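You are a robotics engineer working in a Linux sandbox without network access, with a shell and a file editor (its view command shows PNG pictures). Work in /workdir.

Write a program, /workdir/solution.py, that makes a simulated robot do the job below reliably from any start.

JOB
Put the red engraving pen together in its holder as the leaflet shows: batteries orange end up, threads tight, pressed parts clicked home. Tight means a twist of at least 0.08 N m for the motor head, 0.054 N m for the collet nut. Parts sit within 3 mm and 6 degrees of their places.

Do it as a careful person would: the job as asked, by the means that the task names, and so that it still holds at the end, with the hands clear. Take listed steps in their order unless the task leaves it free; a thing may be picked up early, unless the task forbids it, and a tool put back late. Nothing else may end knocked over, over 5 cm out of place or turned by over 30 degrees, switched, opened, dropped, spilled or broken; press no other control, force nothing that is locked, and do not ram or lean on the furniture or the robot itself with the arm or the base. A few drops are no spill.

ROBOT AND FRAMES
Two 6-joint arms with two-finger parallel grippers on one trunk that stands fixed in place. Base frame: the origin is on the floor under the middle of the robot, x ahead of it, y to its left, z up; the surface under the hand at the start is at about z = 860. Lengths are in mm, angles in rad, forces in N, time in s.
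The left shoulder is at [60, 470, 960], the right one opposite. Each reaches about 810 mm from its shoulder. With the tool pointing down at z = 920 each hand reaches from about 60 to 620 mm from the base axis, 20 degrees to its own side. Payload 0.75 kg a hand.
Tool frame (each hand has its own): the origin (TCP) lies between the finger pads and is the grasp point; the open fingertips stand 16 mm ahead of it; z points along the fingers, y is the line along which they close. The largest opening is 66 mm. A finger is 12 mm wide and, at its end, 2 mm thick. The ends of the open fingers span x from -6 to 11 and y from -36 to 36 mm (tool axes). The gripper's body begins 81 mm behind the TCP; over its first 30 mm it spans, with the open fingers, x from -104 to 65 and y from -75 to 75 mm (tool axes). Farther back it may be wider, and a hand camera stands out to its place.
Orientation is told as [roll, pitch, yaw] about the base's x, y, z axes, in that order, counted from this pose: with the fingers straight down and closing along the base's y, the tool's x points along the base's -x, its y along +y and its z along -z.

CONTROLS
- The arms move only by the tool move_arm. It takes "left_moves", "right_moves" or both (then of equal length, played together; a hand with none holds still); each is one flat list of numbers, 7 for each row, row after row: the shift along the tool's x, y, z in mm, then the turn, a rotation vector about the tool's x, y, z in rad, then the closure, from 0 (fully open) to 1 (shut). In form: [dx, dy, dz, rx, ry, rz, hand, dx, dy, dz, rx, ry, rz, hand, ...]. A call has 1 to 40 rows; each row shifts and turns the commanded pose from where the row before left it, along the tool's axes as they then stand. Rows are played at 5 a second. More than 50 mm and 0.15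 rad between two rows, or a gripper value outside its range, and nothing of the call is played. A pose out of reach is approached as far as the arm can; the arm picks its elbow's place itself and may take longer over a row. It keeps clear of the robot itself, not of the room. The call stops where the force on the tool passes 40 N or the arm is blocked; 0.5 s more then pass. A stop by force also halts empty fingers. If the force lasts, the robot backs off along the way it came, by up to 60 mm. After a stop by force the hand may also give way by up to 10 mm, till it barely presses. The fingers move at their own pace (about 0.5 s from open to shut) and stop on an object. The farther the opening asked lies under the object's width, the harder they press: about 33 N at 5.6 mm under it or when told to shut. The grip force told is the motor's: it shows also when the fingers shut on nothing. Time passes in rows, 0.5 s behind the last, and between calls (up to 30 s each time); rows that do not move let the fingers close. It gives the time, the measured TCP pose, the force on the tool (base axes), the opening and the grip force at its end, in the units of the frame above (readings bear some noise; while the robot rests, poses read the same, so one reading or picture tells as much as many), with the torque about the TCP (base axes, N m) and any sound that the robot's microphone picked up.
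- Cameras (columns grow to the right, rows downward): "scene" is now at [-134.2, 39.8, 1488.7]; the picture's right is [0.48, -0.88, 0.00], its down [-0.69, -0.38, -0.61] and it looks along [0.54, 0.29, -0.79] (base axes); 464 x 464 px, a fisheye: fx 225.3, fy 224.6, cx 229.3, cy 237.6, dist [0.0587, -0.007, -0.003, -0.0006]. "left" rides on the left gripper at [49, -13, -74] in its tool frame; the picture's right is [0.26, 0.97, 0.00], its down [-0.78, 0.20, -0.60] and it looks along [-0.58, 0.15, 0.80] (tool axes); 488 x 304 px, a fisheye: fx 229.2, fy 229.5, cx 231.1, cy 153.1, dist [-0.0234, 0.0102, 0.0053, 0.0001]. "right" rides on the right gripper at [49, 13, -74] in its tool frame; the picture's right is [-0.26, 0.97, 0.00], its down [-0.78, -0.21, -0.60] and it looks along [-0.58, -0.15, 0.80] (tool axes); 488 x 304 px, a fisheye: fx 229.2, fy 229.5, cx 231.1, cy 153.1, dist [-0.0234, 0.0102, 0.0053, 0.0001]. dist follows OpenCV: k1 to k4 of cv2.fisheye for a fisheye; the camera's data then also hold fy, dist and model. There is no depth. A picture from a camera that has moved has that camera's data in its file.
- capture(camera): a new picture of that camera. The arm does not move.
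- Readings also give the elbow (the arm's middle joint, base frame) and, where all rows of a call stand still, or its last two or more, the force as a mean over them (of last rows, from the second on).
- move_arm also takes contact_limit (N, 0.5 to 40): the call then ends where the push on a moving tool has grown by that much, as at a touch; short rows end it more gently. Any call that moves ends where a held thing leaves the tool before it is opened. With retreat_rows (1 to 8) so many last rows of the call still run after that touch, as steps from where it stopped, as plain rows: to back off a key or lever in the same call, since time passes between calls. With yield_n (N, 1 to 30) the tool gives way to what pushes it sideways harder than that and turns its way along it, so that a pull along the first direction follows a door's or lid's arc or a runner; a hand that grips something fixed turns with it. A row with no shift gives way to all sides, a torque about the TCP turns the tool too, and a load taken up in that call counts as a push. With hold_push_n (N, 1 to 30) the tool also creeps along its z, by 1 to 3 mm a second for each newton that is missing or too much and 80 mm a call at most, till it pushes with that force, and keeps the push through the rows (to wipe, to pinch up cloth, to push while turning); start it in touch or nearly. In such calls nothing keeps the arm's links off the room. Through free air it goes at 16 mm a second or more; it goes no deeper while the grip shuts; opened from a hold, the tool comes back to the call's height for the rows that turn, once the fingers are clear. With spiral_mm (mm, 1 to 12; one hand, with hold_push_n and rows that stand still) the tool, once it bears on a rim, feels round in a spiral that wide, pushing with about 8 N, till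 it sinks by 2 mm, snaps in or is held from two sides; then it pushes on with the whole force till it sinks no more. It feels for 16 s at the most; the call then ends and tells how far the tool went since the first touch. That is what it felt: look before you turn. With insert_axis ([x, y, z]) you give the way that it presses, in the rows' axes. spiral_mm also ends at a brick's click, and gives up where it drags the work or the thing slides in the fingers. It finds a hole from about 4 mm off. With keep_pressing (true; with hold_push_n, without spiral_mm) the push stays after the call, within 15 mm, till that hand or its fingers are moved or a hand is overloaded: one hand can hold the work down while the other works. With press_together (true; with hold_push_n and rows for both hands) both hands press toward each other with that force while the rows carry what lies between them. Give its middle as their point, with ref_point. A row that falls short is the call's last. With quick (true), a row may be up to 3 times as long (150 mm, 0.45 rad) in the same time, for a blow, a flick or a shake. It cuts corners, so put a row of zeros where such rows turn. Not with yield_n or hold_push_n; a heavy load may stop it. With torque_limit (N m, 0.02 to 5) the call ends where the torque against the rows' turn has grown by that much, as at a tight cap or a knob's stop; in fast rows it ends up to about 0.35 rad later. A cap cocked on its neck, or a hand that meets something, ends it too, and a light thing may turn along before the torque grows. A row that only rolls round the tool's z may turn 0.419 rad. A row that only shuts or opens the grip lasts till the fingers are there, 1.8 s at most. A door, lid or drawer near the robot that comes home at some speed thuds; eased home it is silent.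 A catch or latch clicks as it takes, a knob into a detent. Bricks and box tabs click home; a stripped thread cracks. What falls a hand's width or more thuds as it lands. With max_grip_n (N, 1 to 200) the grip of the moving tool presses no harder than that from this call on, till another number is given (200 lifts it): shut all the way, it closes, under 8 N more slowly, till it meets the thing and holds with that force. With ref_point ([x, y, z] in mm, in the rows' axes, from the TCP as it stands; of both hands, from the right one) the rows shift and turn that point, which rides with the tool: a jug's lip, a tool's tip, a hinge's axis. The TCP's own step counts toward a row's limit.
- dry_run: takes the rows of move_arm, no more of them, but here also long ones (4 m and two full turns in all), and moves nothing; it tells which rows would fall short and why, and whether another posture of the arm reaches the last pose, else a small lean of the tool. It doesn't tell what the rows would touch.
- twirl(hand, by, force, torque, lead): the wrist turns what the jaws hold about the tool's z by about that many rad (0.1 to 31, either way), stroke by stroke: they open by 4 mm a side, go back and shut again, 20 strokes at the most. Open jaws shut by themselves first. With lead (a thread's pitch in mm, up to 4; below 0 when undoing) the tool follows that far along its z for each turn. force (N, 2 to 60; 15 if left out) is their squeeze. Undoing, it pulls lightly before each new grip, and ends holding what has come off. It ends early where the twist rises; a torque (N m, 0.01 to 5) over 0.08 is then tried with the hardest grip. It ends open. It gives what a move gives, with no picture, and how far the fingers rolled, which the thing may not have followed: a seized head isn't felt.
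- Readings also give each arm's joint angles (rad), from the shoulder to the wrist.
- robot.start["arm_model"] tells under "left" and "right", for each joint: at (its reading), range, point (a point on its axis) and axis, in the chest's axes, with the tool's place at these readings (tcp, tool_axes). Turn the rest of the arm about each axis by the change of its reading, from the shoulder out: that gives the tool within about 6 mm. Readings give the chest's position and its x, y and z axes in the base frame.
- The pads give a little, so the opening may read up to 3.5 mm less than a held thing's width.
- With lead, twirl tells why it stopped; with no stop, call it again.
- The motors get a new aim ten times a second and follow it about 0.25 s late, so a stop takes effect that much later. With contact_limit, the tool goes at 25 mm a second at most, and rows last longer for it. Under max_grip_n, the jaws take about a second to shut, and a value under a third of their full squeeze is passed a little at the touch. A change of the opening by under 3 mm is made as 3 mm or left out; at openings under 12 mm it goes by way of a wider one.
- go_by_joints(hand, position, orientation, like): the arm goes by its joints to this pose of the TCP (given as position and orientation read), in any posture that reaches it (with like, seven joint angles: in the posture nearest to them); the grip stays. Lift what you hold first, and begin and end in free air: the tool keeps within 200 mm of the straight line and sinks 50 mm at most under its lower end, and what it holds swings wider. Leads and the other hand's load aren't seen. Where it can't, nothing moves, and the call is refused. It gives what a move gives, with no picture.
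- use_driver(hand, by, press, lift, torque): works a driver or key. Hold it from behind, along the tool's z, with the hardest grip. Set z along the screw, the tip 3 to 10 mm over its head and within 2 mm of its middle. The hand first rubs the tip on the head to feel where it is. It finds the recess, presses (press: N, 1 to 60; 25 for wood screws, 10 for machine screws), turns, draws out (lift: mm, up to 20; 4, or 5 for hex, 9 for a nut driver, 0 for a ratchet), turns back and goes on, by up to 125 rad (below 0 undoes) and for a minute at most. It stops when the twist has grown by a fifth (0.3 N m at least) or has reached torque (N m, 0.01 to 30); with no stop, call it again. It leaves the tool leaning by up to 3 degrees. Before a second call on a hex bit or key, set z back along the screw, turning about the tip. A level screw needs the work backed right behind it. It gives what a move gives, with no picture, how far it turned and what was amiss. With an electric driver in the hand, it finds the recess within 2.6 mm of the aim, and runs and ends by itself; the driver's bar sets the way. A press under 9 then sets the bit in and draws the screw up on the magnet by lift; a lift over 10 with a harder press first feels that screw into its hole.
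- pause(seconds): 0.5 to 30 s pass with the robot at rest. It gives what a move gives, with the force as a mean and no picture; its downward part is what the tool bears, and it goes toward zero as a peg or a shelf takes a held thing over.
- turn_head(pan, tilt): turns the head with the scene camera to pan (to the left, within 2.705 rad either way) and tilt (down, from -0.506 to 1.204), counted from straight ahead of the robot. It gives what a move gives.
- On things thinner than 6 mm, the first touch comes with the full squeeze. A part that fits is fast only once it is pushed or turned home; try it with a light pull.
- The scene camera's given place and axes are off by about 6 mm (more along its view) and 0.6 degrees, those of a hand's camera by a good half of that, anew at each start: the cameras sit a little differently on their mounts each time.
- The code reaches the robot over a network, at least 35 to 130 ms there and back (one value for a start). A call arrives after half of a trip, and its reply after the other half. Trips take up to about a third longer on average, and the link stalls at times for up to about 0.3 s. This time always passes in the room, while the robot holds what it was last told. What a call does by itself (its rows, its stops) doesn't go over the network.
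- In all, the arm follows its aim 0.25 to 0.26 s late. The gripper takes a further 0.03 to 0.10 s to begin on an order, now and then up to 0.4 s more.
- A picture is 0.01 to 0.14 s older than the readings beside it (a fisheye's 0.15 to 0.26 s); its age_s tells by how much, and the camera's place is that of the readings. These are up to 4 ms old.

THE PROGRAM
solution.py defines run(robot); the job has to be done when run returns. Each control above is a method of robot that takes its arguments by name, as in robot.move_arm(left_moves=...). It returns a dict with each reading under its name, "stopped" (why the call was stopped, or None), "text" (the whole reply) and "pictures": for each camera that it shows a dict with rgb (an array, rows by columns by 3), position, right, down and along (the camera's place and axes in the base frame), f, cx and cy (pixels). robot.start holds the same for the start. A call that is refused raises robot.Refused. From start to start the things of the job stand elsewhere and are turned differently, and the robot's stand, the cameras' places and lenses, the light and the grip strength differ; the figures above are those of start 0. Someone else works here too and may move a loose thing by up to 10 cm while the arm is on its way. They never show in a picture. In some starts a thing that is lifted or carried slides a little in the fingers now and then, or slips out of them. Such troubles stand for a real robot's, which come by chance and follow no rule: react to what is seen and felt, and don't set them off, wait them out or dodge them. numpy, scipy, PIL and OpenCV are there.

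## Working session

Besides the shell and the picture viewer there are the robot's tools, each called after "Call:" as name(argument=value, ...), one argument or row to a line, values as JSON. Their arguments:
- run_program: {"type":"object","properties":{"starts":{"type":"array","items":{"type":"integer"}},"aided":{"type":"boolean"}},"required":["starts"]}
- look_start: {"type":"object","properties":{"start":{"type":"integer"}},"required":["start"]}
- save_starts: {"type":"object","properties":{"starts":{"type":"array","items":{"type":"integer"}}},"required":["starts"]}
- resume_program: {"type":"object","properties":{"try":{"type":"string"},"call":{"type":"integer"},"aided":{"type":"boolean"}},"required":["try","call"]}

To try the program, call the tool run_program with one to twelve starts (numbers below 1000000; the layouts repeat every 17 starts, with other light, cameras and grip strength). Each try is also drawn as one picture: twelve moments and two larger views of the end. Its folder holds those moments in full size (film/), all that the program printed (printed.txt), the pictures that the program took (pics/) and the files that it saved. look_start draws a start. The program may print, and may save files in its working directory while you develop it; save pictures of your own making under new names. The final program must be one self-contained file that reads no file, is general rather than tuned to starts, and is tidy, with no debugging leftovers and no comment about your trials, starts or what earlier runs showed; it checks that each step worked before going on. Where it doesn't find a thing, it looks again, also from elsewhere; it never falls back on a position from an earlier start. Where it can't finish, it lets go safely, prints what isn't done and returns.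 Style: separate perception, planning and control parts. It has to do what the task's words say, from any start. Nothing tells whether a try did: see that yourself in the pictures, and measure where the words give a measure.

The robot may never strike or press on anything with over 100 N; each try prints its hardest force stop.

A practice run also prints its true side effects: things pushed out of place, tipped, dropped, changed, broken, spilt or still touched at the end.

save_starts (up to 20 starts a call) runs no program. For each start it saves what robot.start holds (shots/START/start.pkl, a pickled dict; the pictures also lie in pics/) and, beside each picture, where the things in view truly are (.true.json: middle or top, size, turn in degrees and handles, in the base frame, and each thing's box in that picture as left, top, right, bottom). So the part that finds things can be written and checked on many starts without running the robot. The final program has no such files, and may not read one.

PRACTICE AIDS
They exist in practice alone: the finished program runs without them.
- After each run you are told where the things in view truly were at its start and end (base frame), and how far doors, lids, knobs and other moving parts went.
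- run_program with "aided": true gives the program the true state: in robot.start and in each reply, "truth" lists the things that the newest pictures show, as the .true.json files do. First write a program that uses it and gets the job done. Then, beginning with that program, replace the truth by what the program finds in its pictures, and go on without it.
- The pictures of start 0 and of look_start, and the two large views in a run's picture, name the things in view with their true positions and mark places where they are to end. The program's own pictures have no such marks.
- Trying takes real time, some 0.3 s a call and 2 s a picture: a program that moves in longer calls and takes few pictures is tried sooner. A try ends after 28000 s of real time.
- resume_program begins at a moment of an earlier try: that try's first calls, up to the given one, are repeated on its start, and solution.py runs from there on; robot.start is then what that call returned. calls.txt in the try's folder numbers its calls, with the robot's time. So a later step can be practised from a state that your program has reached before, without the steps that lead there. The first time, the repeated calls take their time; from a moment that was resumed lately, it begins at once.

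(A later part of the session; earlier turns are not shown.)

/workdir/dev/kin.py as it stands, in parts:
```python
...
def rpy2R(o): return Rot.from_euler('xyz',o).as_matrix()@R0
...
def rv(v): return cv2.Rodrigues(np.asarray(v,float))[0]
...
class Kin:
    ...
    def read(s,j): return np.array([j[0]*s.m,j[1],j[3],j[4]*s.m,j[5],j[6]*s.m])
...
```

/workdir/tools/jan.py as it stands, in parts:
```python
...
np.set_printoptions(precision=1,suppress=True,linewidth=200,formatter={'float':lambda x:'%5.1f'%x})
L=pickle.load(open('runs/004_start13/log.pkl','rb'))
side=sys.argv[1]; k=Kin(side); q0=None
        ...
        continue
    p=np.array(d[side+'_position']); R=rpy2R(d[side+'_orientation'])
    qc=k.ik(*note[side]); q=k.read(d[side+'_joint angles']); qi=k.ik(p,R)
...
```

View /workdir/tmp/a.png

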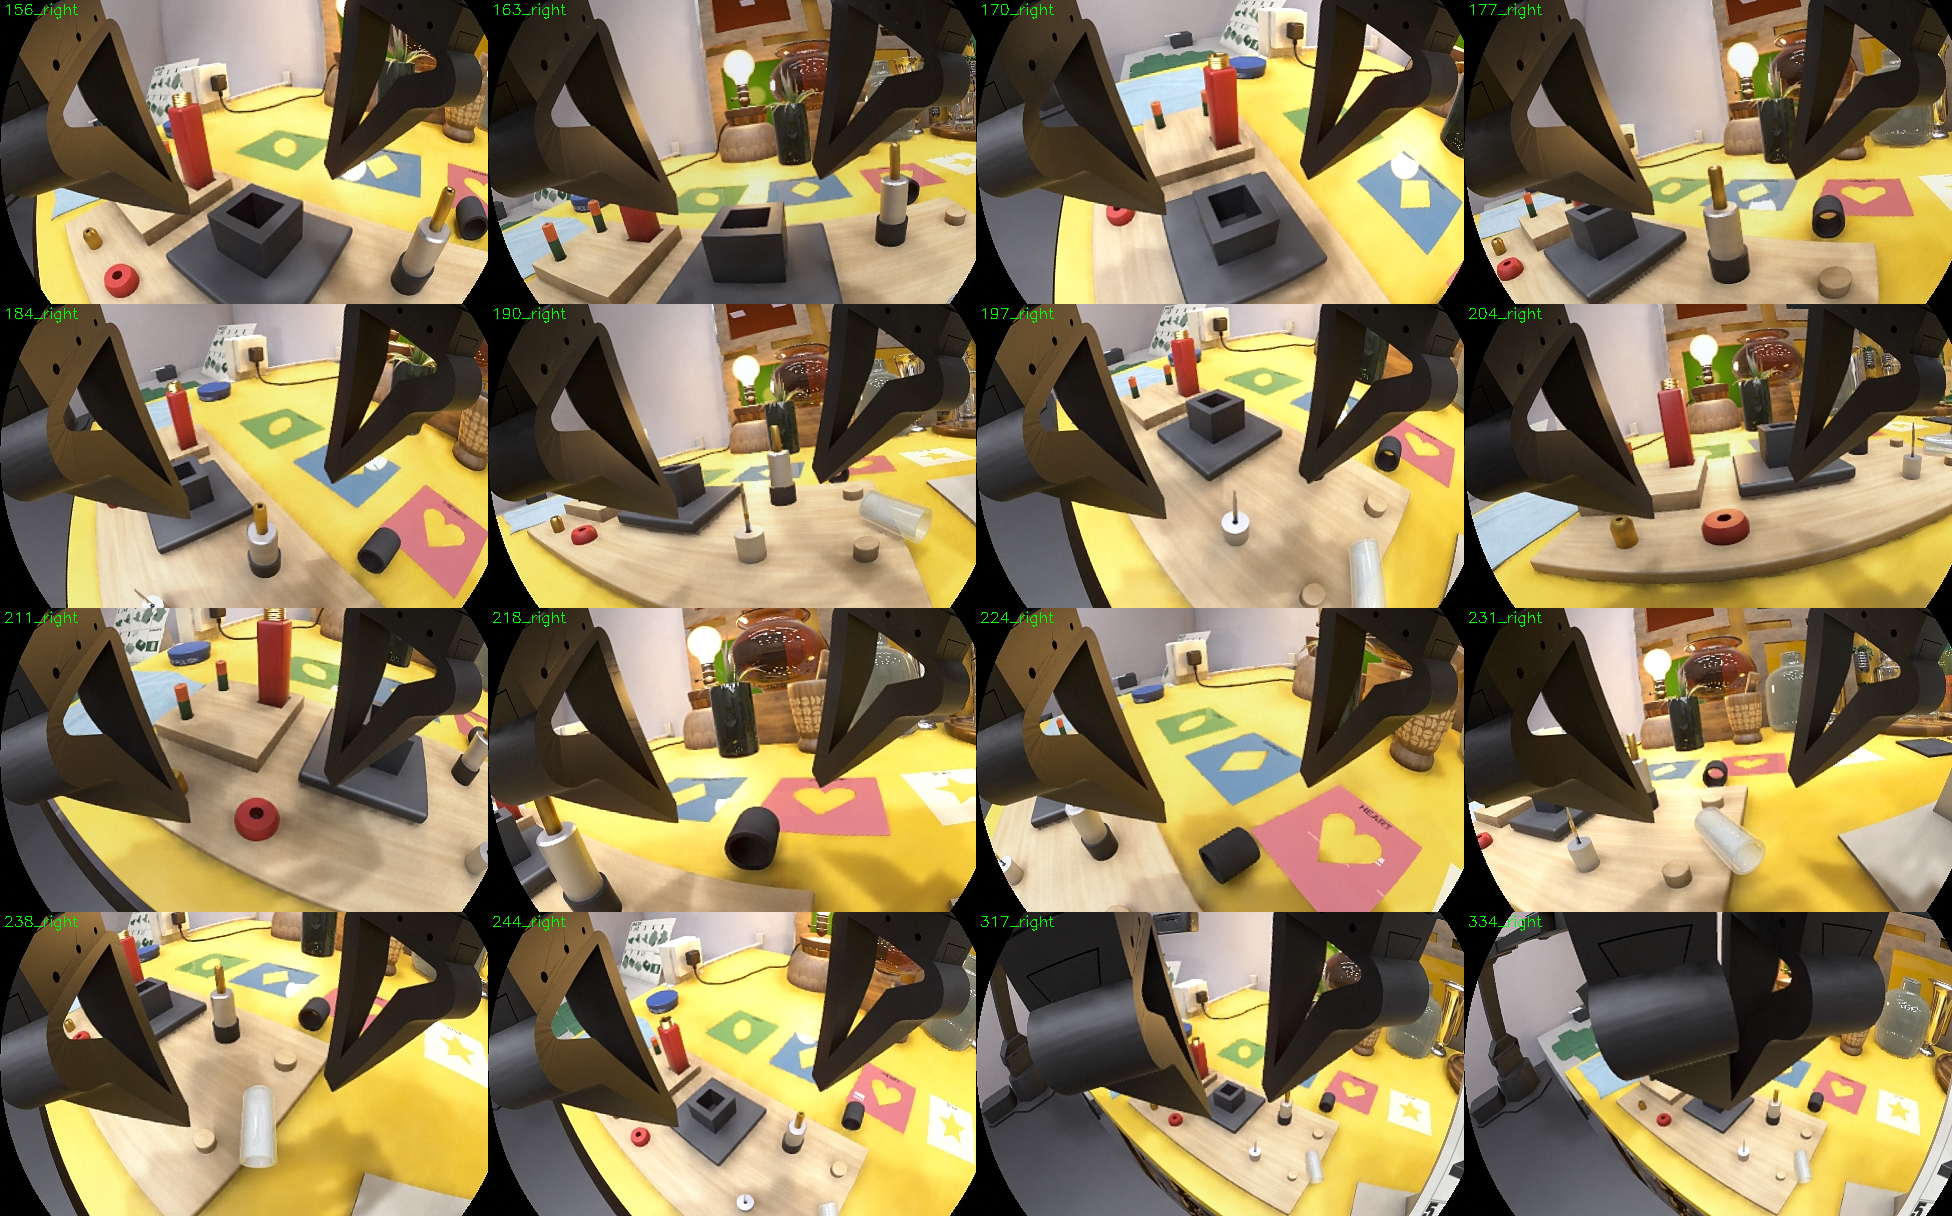

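View /workdir/tmp/b.png

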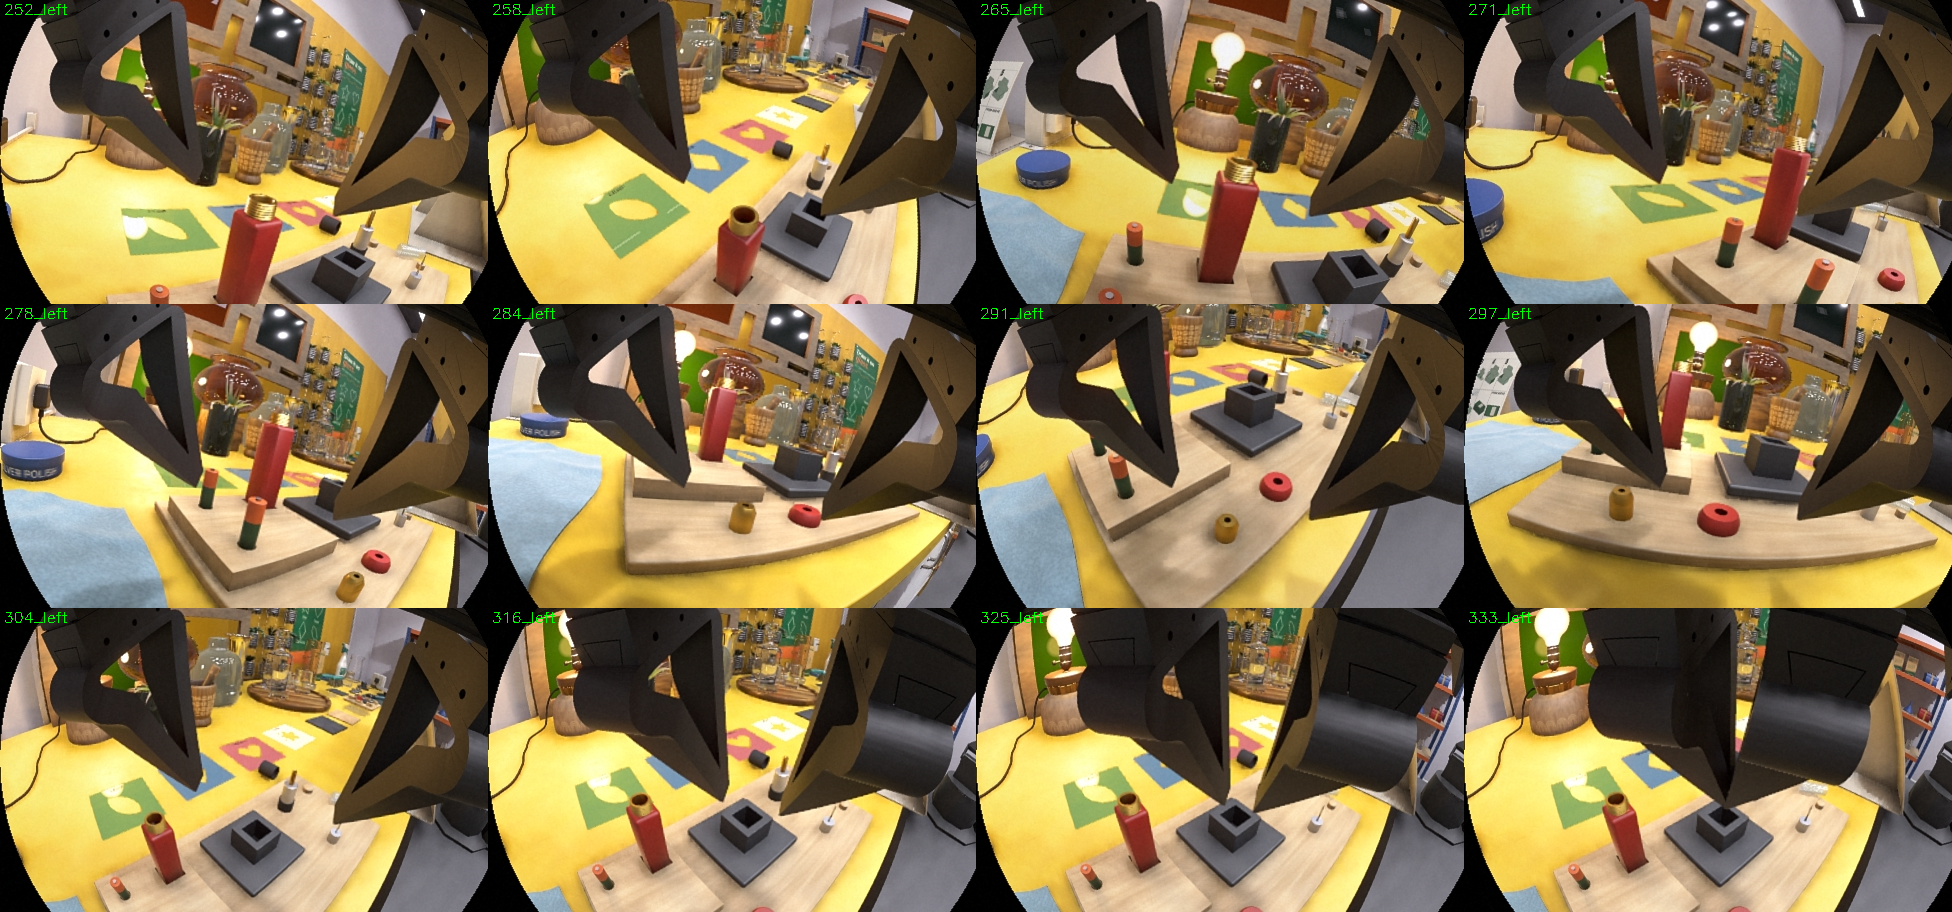

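```bash
cd /workdir
cat > dev/vis.py <<'E'
def unit(v): return v/np.linalg.norm(v,axis=-1,keepdims=True)
def pose(p=(0,0,0),R=None):
    T=np.eye(4); T[:3,3]=p
    if R is not None: T[:3,:3]=R
    return T
def inv(T): return pose(-T[:3,:3].T@T[:3,3],T[:3,:3].T)
def apply(T,P): return np.asarray(P)@T[:3,:3].T+T[:3,3]
def nudge(T,x,about=None):
    c=T[:3,3] if about is None else about; R=rv(x[3:6])
    return pose(c+R@(T[:3,3]-c)+x[:3],R@T[:3,:3])
class Lens:
    def __init__(s,c): s.f=np.array([c['f'],c['fy']]); s.c=np.array([c['cx'],c['cy']]); s.k=np.array(c['dist'])
    def project(s,X):
        r=np.hypot(X[...,0],X[...,1])+1e-9; t=np.arctan2(r,X[...,2]); u=t*t; k=s.k
        return s.c+s.f*X[...,:2]*(t*(1+u*(k[0]+u*(k[1]+u*(k[2]+u*k[3]))))/r)[...,None]
    def ray(s,uv):
        x=(np.asarray(uv,float)-s.c)/s.f; d=np.linalg.norm(x,axis=-1)+1e-9; t=d; k=s.k
        for _ in range(8): u=t*t; t=d/(1+u*(k[0]+u*(k[1]+u*(k[2]+u*k[3]))))
        return np.concatenate([x*(np.sin(t)/d)[...,None],np.cos(t)[...,None]],-1)
def campose(c): return pose(c['position'],Rot.from_matrix(np.array([c['right'],c['down'],c['along']]).T).as_matrix())
class Box:
    def __init__(s,lo,hi,r=0.,foot=True): s.lo=np.array(lo,float); s.hi=np.array(hi,float); s.r=r; s.foot=foot
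    def edges(s,eye,n=8):
        P=[];T=[]; t=(np.arange(n)+.5)/n
        for a in range(3):
            b,c=(a+1)%3,(a+2)%3
            for i in (-1,1):
                for j in (-1,1):
                    p=np.zeros((n,3)); p[:,a]=s.lo[a]+s.r+t*(s.hi[a]-s.lo[a]-2*s.r)
                    p[:,b]=s.hi[b] if i>0 else s.lo[b]; p[:,c]=s.hi[c] if j>0 else s.lo[c]
                    v=eye-p[0]; sb,sc=v[b]*i>0,v[c]*j>0
                    if not(sb or sc): continue
                    if s.r:
                        if sb and sc: continue
                        m=np.array([-v[c],v[b]])/np.hypot(v[b],v[c]); m*=np.sign(m[0]*i+m[1]*j)
                        p[:,b]+=s.r*(m[0]-i); p[:,c]+=s.r*(m[1]-j)
                    if not s.foot and a!=2 and p[0,2]<s.lo[2]+s.r+.01: continue
                    P.append(p); T.append(np.tile(np.eye(3)[a],(n,1)))
        return np.vstack(P),np.vstack(T)
    def hides(s,P,eye,grow=-0.3):
        d=eye-P; d=np.where(np.abs(d)<1e-9,1e-9,d); g=grow-0.45*s.r*(grow<0)
        a=(s.lo-g-P)/d; b=(s.hi+g-P)/d
        return np.minimum(np.maximum(a,b).min(1),1)>np.maximum(np.minimum(a,b).max(1),0)
class Lathe:
    """sides: (z0,r0,z1,r1) ; rims: (z,r)"""
    def __init__(s,sides,rims): s.sides=sides; s.rims=rims
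    def edges(s,eye,n=8):
        P=[];T=[]; az=np.arctan2(eye[1],eye[0]); d=np.hypot(eye[0],eye[1])
        for z0,r0,z1,r1 in s.sides:
            k=(r1-r0)/(z1-z0); c=(r0+k*(eye[2]-z0))/d
            if abs(c)>=1: continue
            t=(np.arange(n)+1)/(n+1.)
            for a in az+np.arccos(c)*np.array([-1,1]):
                u=np.array([np.cos(a),np.sin(a),0]); A=u*r0+[0,0,z0]; B=u*r1+[0,0,z1]
                P.append(A+t[:,None]*(B-A)); T.append(np.tile(unit(B-A),(n,1)))
        for z,r in s.rims:
            a=az+(np.arange(2*n)+.5)*np.pi/n; o=np.zeros(2*n)
            P.append(np.c_[r*np.cos(a),r*np.sin(a),o+z]); T.append(np.c_[-np.sin(a),np.cos(a),o])
        return np.vstack(P),np.vstack(T)
    def hides(s,P,eye,grow=-0.2):
        d=eye-P; dz=np.where(np.abs(d[:,2])<1e-9,1e-9,d[:,2]); out=np.zeros(len(P),bool)
        for z0,r0,z1,r1 in s.sides:
            k=(r1-r0)/(z1-z0); ta=(z0-grow-P[:,2])/dz; tb=(z1+grow-P[:,2])/dz
            lo=np.maximum(np.minimum(ta,tb),0); hi=np.minimum(np.maximum(ta,tb),1)
            r=r0+grow+k*(P[:,2]-z0); A=d[:,0]**2+d[:,1]**2-(k*dz)**2; B=P[:,0]*d[:,0]+P[:,1]*d[:,1]-r*k*dz; C=P[:,0]**2+P[:,1]**2-r*r
            f=lambda t:(A*t+2*B)*t+C
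            out|=(hi>lo)&(np.minimum(np.minimum(f(lo),f(hi)),f(np.clip(-B/np.where(A>1e-9,A,1e-9),lo,hi)))<0)
        return out
def profiles(img,uv,nrm,reach,step=0.5,along=(-1.,0.,1.)):
    s=np.arange(-reach-step,reach+1.5*step,step); tg=nrm[:,::-1]*[1,-1]; acc=0
    for a in along:
        q=(uv[:,None]+a*tg[:,None]+s[None,:,None]*nrm[:,None]).astype('f4')
        acc=acc+cv2.remap(img,q[...,0],q[...,1],cv2.INTER_LINEAR,borderMode=cv2.BORDER_REPLICATE)
    acc=acc/len(along)
    return s[1:-1],np.linalg.norm(acc[:,2:]-acc[:,:-2],axis=2)/(2*step)
def find_edges(img,uv,nrm,reach):
    s,g=profiles(img,uv,nrm,reach+1)
    pk=(g[:,1:-1]>=g[:,:-2])&(g[:,1:-1]>g[:,2:])
    sc=np.where(pk,np.sqrt(g[:,1:-1])*np.exp(-.5*(s[1:-1]/(.7*reach))**2),0); i=sc.argmax(1)+1; r=np.arange(len(uv))
    a,b,c=g[r,i-1],g[r,i],g[r,i+1]
    off=s[i]+.5*.5*(a-c)/np.minimum(a-2*b+c,-1e-6)
    ok=sc.max(1)>0
    return np.where(ok,off,0),np.where(ok,b,0)
E
cat > tools/lib.py <<'E'
import sys,pickle,json,glob
for f in ('kin','vis'): exec(open(f'/workdir/dev/{f}.py').read())
np.set_printoptions(precision=2,suppress=True,linewidth=200)
def shots(run):
    L=pickle.load(open(f'/workdir/runs/{run}/log.pkl','rb')); out=[]; last=None
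    for i,(n,kw,d,note) in enumerate(L):
        if 'right_position' in d: last=d
        for side,c in d.get('pictures',{}).items(): out.append(dict(i=i,side=side,c=c,d=last,note=note))
    return out
E
cat > tools/ov1.py <<'E'
exec(open('/workdir/tools/lib.py').read())
S=[s for s in shots('004_start13') if s['i']>134 and s['side']!='scene']
B=pose([335,-60,0])
solids=[(Box([-90,-178,860],[90,178,869]),B),(Box([-35,66,869],[76,177,885]),B),(Box([-25,-45,869],[65,45,879],1.5),B),(Box([1,-19,879],[39,19,911]),B),(Box([9,-11,879],[31,11,911]),B),
 (Box([37,83,885],[59,105,955],1.5),B),(Lathe([(955,8,965,8)],[(965,8)]),B@pose([48,94,0])),(Lathe([(885,5.2,913,5.2)],[(913,5.2)]),B@pose([48,149,0])),(Lathe([(885,5.2,913,5.2)],[(913,5.2)]),B@pose([-7,149,0])),
 (Lathe([(869,11.5,883,11.5),(883,10,910,10),(910,3.5,935,3.5)],[(869,11.5),(910,10),(935,3.5)]),B@pose([45,-92,0])),(Lathe([(869,12,878,12)],[(869,12),(878,10)]),B@pose([-60,55,0])),(Lathe([(869,7,884,7)],[(869,7),(884,5)]),B@pose([-64,112,0]))]
ims=[]
for s in [S[k] for k in (0,3,13,16,20,22)]:
    c=s['c']; T=campose(c); ln=Lens(c); im=cv2.resize(c['rgb'][:,:,::-1],None,fx=2,fy=2,interpolation=cv2.INTER_CUBIC)
    for b,W in solids:
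        P,_=b.edges(inv(W)@T[:,3] if 0 else apply(inv(W),T[:3,3]),14)
        for u in ln.project(apply(inv(T)@W,P)): cv2.circle(im,(int(u[0]*2+1),int(u[1]*2+1)),1,(255,0,0),-1)
    ims.append(im[::-1,::-1])
cv2.imwrite('tmp/a.png',np.vstack([np.hstack(ims[i:i+2]) for i in (0,2,4)]))
E
python3 tools/ov1.py
```

```text
(no output)
```

View /workdir/tmp/a.png

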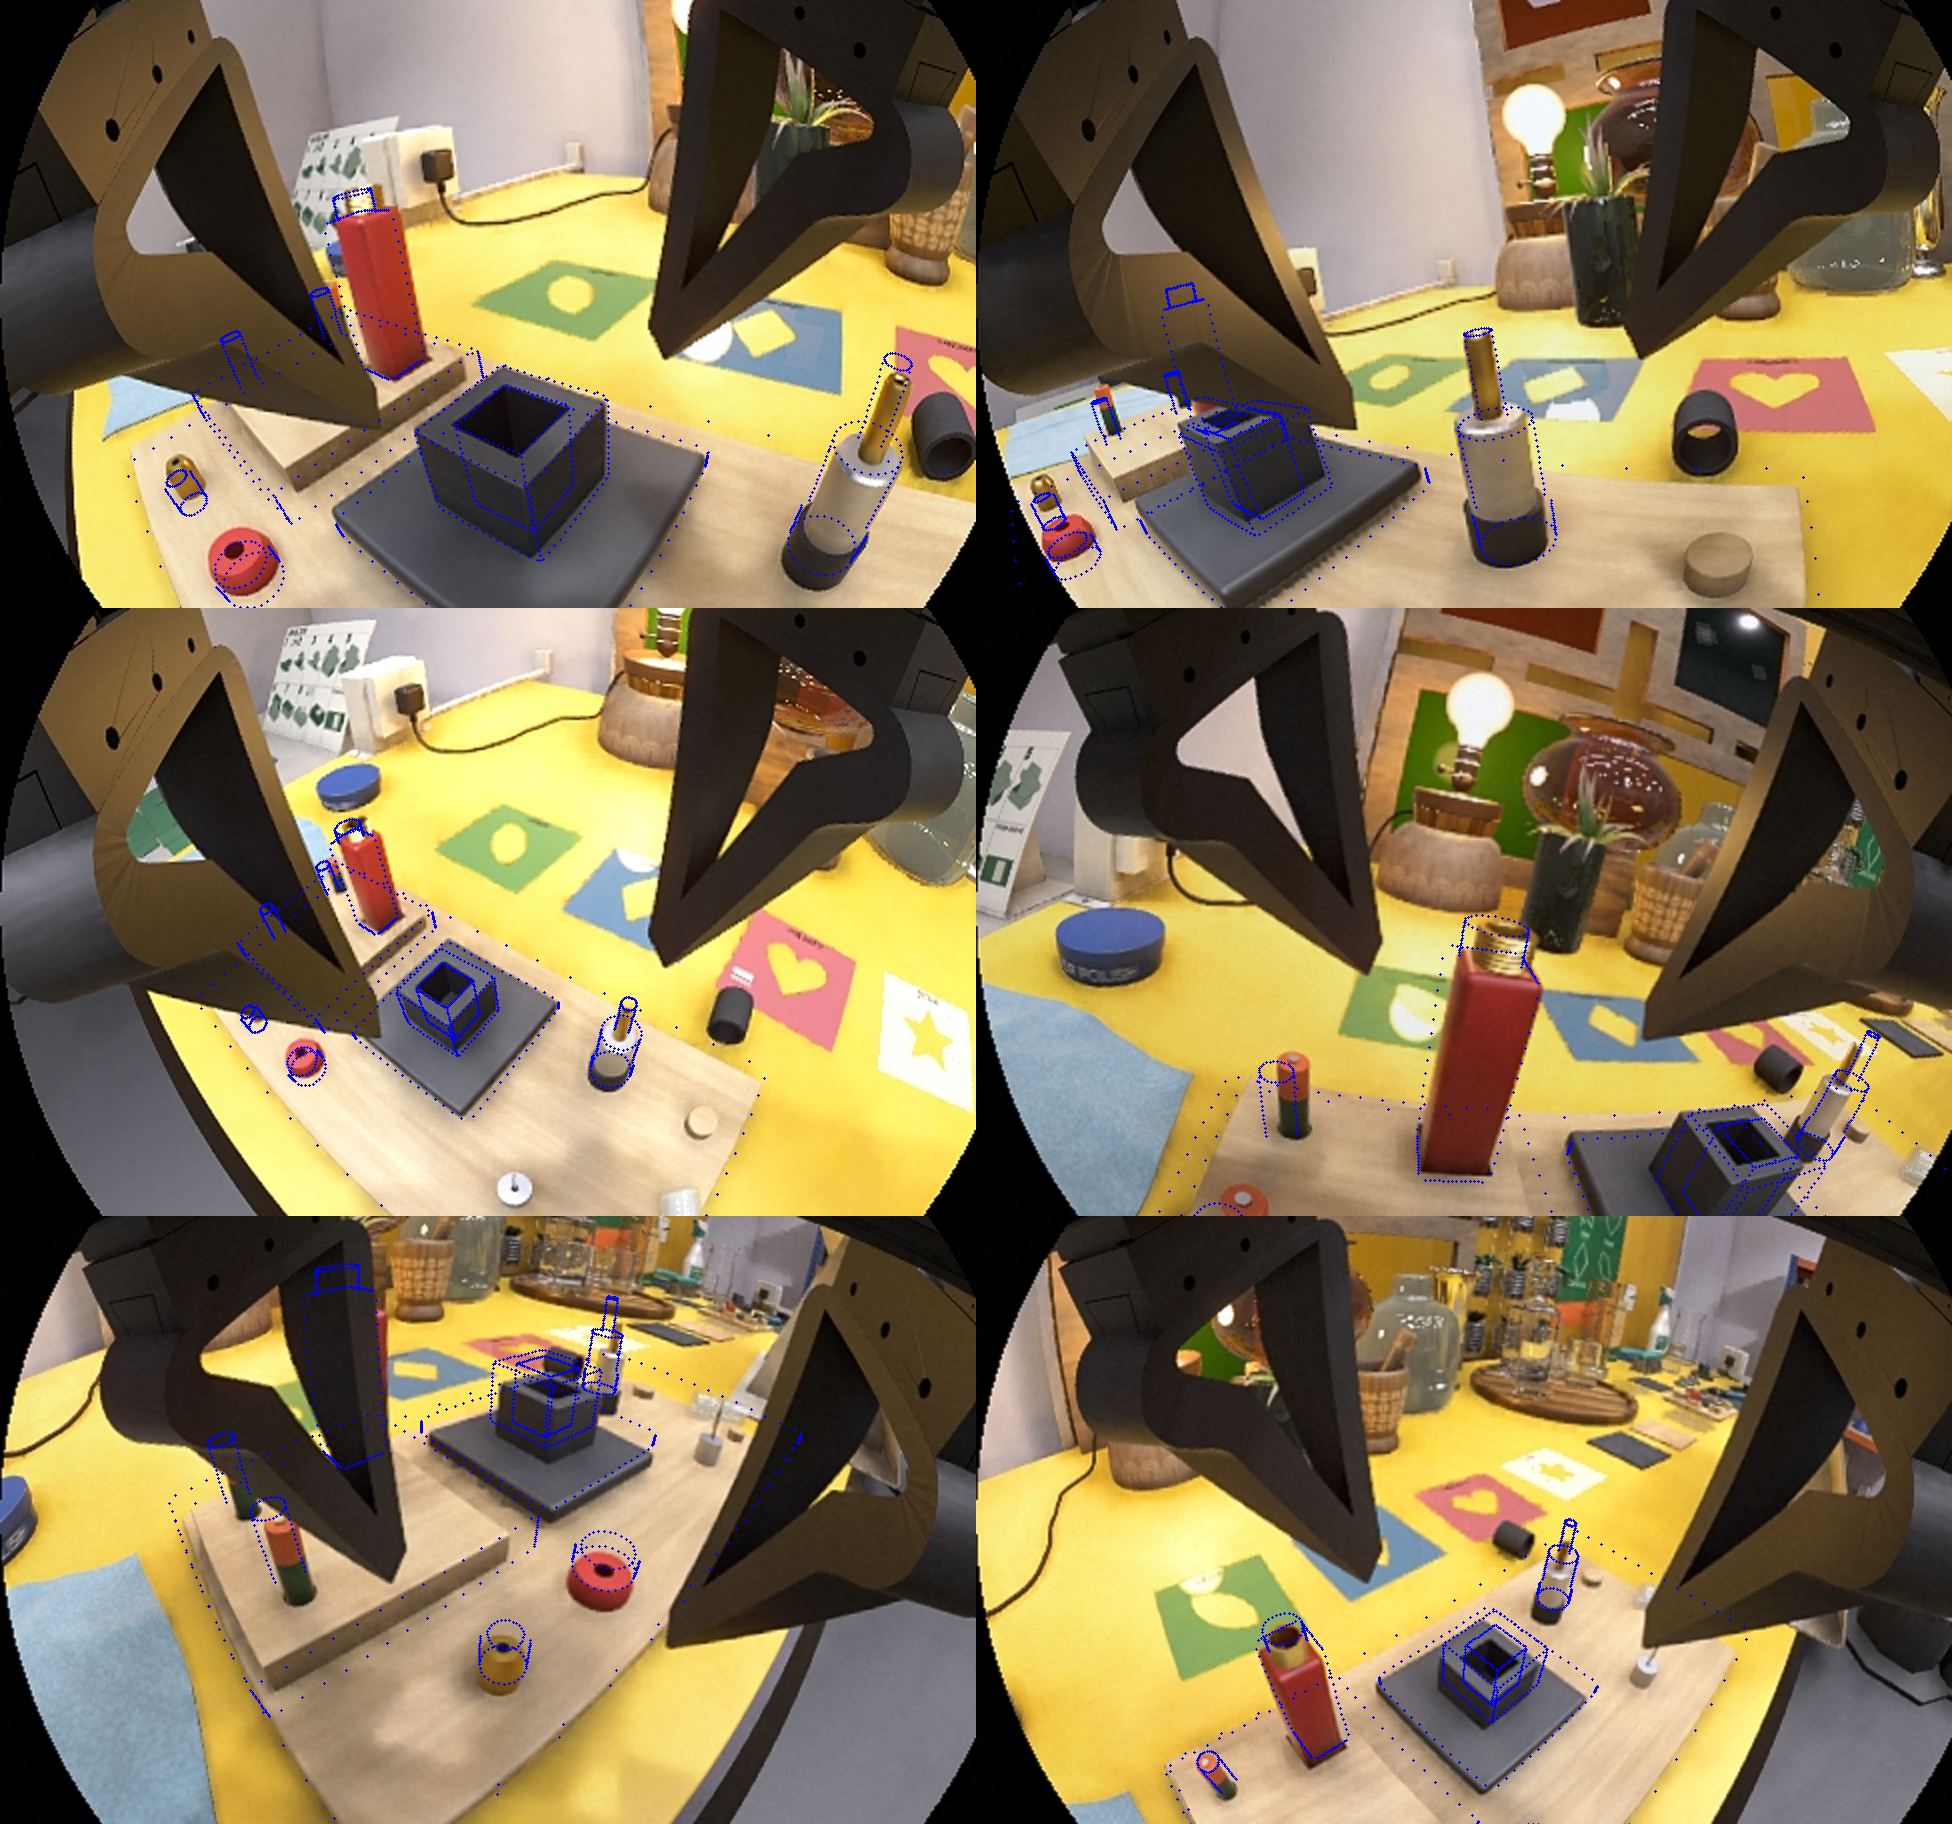

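```bash
cd /workdir; cat > tools/ov2.py <<'E'
exec(open('/workdir/tools/lib.py').read())
S=[s for s in shots('004_start13') if s['i']>134 and s['side']=='right']
ims=[]
for k in (13,15,16,18):
    s=S[k]; c=s['c']; print(s['d']['right_grip_width'])
    im=(255*(c['rgb'][:,:,::-1]/255.)**0.55).astype('u1')
    im=cv2.resize(im,None,fx=2,fy=2,interpolation=cv2.INTER_CUBIC)
    for x in range(0,488,50): cv2.line(im,(x*2,0),(x*2,8),(0,255,0)); cv2.putText(im,str(x),(x*2,20),0,.4,(0,255,0))
    for y in range(0,304,50): cv2.line(im,(0,y*2),(8,y*2),(0,255,0)); cv2.putText(im,str(y),(10,y*2),0,.4,(0,255,0))
    ims.append(im)
cv2.imwrite('tmp/a.png',np.vstack([np.hstack(ims[i:i+2]) for i in (0,2)]))
E
python3 tools/ov2.py
```

```text
66.1
39.9
25.9
12.9
```

View /workdir/tmp/a.png

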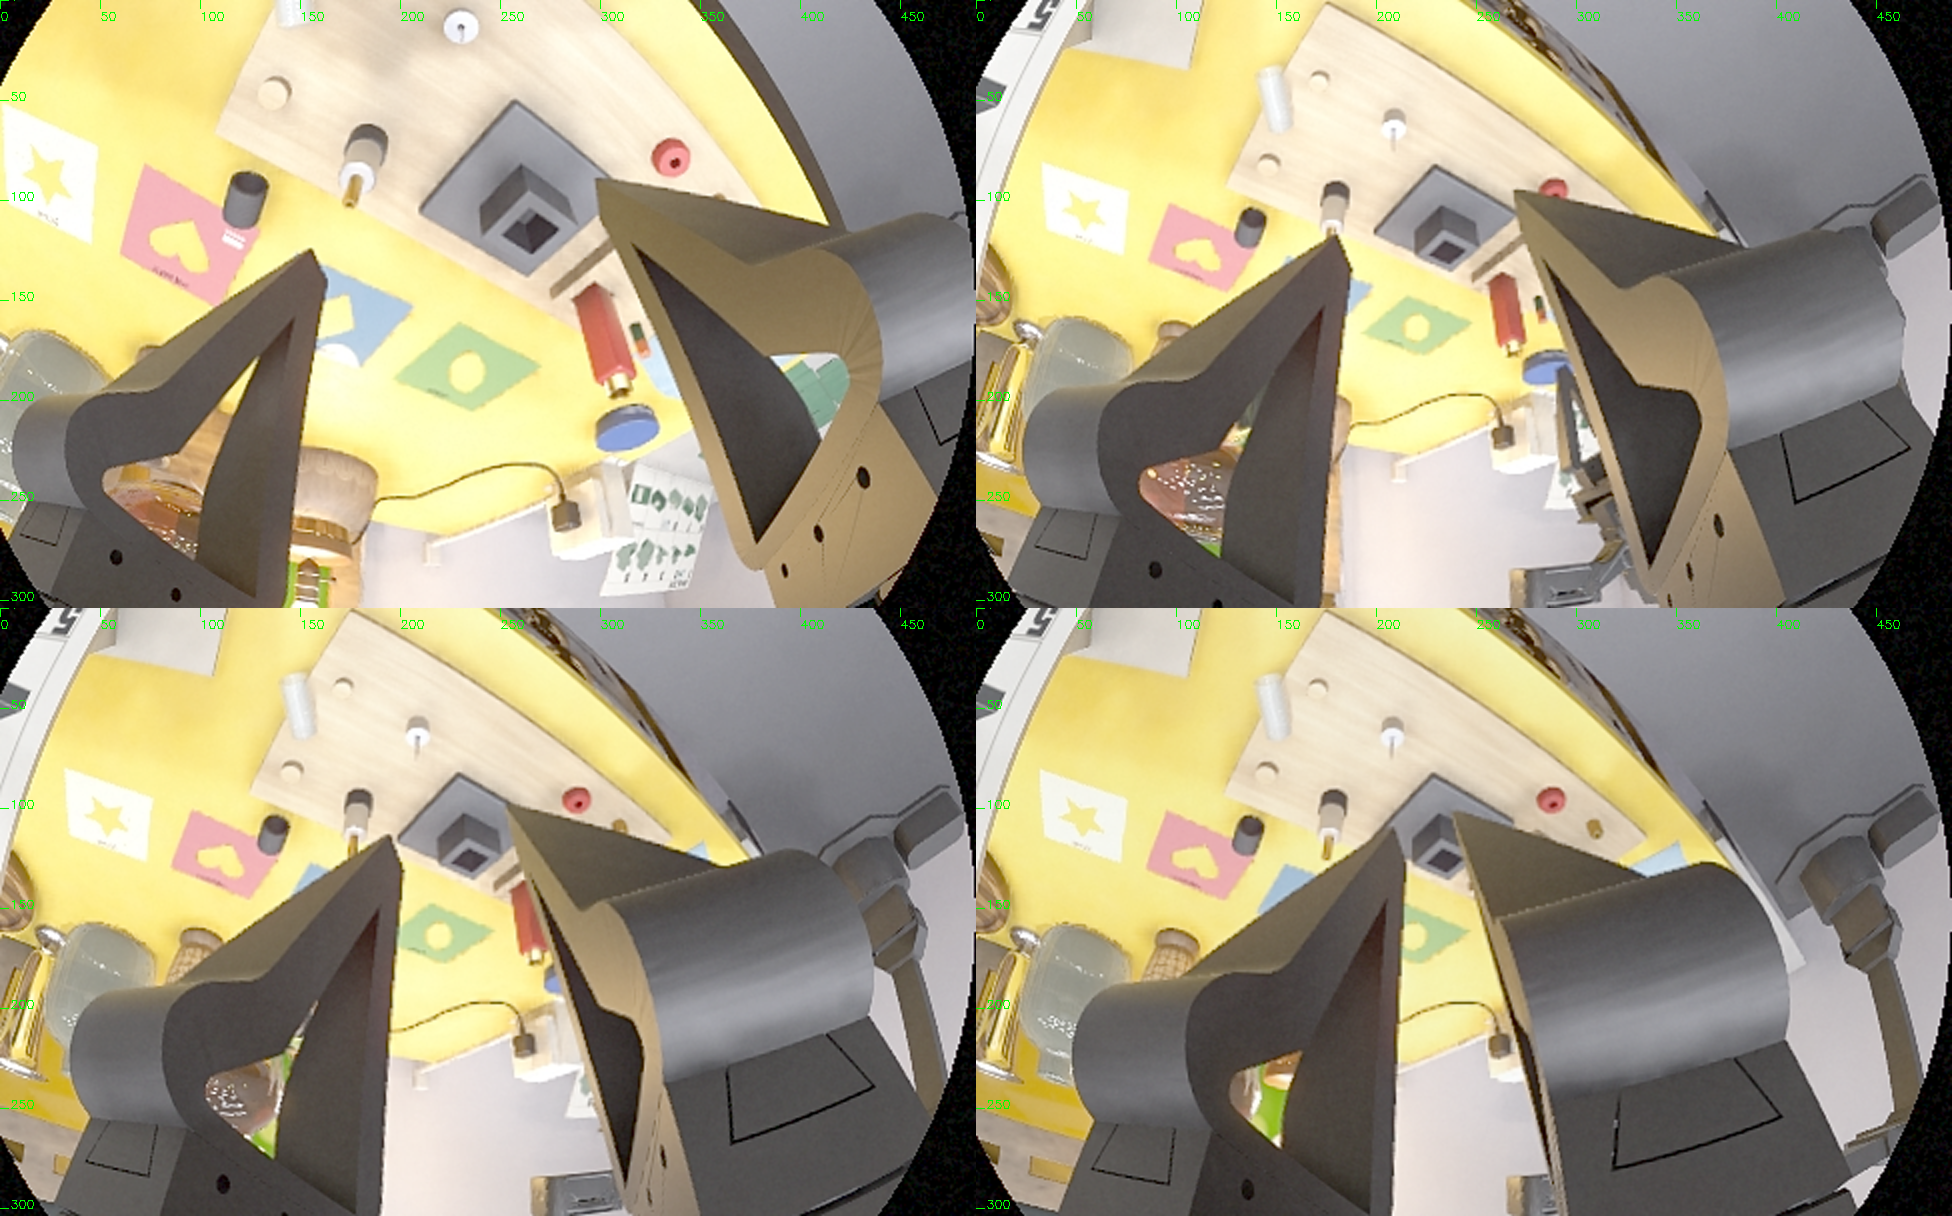

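```bash
cd /workdir; cat > tools/ov2.py <<'E'
exec(open('/workdir/tools/lib.py').read())
ims=[]
for side,k in (('right',13),('left',8)):
  S=[s for s in shots('004_start13') if s['i']>134 and s['side']==side]
  Ms=[inv(pose(s['d'][side+'_position'],rpy2R(s['d'][side+'_orientation'])))@campose(s['c']) for s in S]
  M=pose(np.mean([m[:3,3] for m in Ms],0),Rot.from_matrix([m[:3,:3] for m in Ms]).mean().as_matrix()); print(side,M[:3,3],np.round(M[:3,:3],4).tolist())
  s=S[k]; c=s['c']; w=s['d'][side+'_grip_width']; ln=Lens(c)
  for sg in (-1,1):
    X,Z=np.meshgrid(np.arange(-35,45,1/6),np.arange(25,-75,-1/6))
    uv=ln.project(apply(inv(M),np.stack([X,X*0+sg*w/2,Z],-1))).astype('f4')
    im=cv2.remap((255*(c['rgb'][:,:,::-1]/255.)**0.55).astype('u1'),uv[...,0],uv[...,1],cv2.INTER_CUBIC)
    for x in range(-30,45,10): cv2.line(im,((x+35)*6,0),((x+35)*6,600),(0,255,0) if x else (0,0,255)); cv2.putText(im,str(x),((x+35)*6,20),0,.4,(255,0,0))
    for z in range(-70,25,10): cv2.line(im,(0,(25-z)*6),(480,(25-z)*6),(0,255,0) if z else (0,0,255)); cv2.putText(im,str(z),(0,(25-z)*6),0,.4,(255,0,0))
    ims.append(im)
cv2.imwrite('tmp/a.png',np.hstack(ims))
E
python3 tools/ov2.py
```

```text
right [ 48.49  13.48 -74.51] [[-0.2555, -0.776, -0.5766], [0.9668, -0.2053, -0.1521], [-0.0004, -0.5963, 0.8027]]
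left [ 48.39 -13.64 -74.22] [[0.2566, -0.7756, -0.5767], [0.9665, 0.2061, 0.1528], [0.0003, -0.5966, 0.8025]]
```

View /workdir/tmp/a.png

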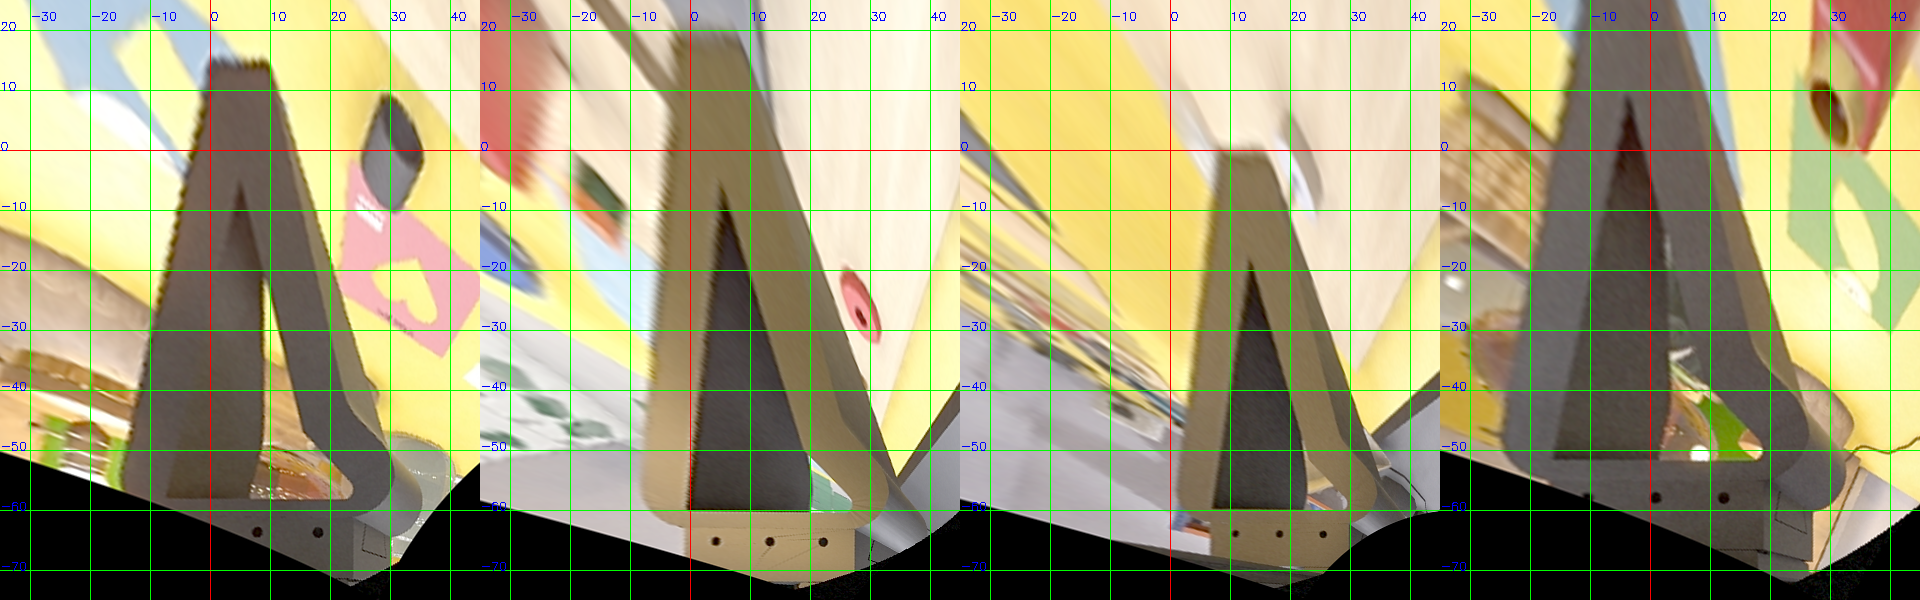

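```bash
cd /workdir; cat > tools/fing.py <<'E'
exec(open('/workdir/tools/lib.py').read())
MT={'right':pose([48.49,13.3,-74.5],Rot.from_matrix([[-0.2555,-0.776,-0.5766],[0.9668,-0.2053,-0.1521],[-0.0004,-0.5963,0.8027]]).as_matrix()),
    'left':pose([48.49,-13.3,-74.5],Rot.from_matrix([[0.2555,-0.776,-0.5766],[0.9668,0.2053,0.1521],[0.0004,-0.5963,0.8027]]).as_matrix())}
views=[]
for s in range(17):
    d=pickle.load(open(f'shots/{s}/start.pkl','rb'))
    for side in MT: views.append(dict(g=(s,side),side=side,c=d['pictures'][side],w=d[side+'_grip_width']))
for s in shots('004_start13'):
    if s['side']!='scene' and s['i']>270 and s['d'][s['side']+'_grip_width']>10: views.append(dict(g=(13,s['side']),side=s['side'],c=s['c'],w=s['d'][s['side']+'_grip_width']))
G=sorted({v['g'] for v in views}); print(len(views))
for v in views: v['img']=cv2.GaussianBlur(v['c']['rgb'].astype('f4'),(0,0),.8); v['ln']=Lens(v['c'])
# triangulate initial vertices from right cam of start 13 (pixels at openings 66.1, 39.9, 25.9)
px={'A':[((163,143),(299,104)),((187.5,135),(273,109)),((201,131),(258,111))],
    'B':[((155,125),(298,89.5)),((180,117),(270,95)),((194,114.5),(253,98))],
    'H0':[((147,159),(317,122)),((173,153),(284,128)),((189,149),(266,131))],
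    'H1':[((127,297),(378,271)),(None,(336,286)),(None,(312,290))],
    'D':[((75,197),(375,132)),((108,189),(320,145)),((132,185),(291,150))]}
from scipy.optimize import least_squares
ln=views[-1]['ln']; V={}
for k,o in px.items():
    def f(x):
        r=[]
        for w,pp in zip((66.1,39.9,25.9),o):
            for sg,p in zip((-1,1),pp):
                if p: r+=list(ln.project(apply(inv(MT['right']),np.array([x[0],sg*(w/2+x[1])+x[3],x[2]])))-p)
        return r
    r=least_squares(f,[0,0,0,0.]); print(k,r.x,np.abs(r.fun).max()); V[k]=r.x[:3]
pickle.dump((views,MT,V),open('tmp/fing.pkl','wb'))
E
python3 tools/fing.py
```

```text
47
A [-1.12  1.27 19.34 -0.97] 4.821859823306909
B [ 8.42  0.72 17.04 -0.86] 1.0527805885420491
H0 [ 1.83  2.66 -0.83 -0.84] 0.8863864027363206
H1 [-16.17   6.91 -55.28  -0.76] 1.7546002625670098
D [ 19.82   5.59 -38.42  -0.8 ] 3.0667437958041432
```

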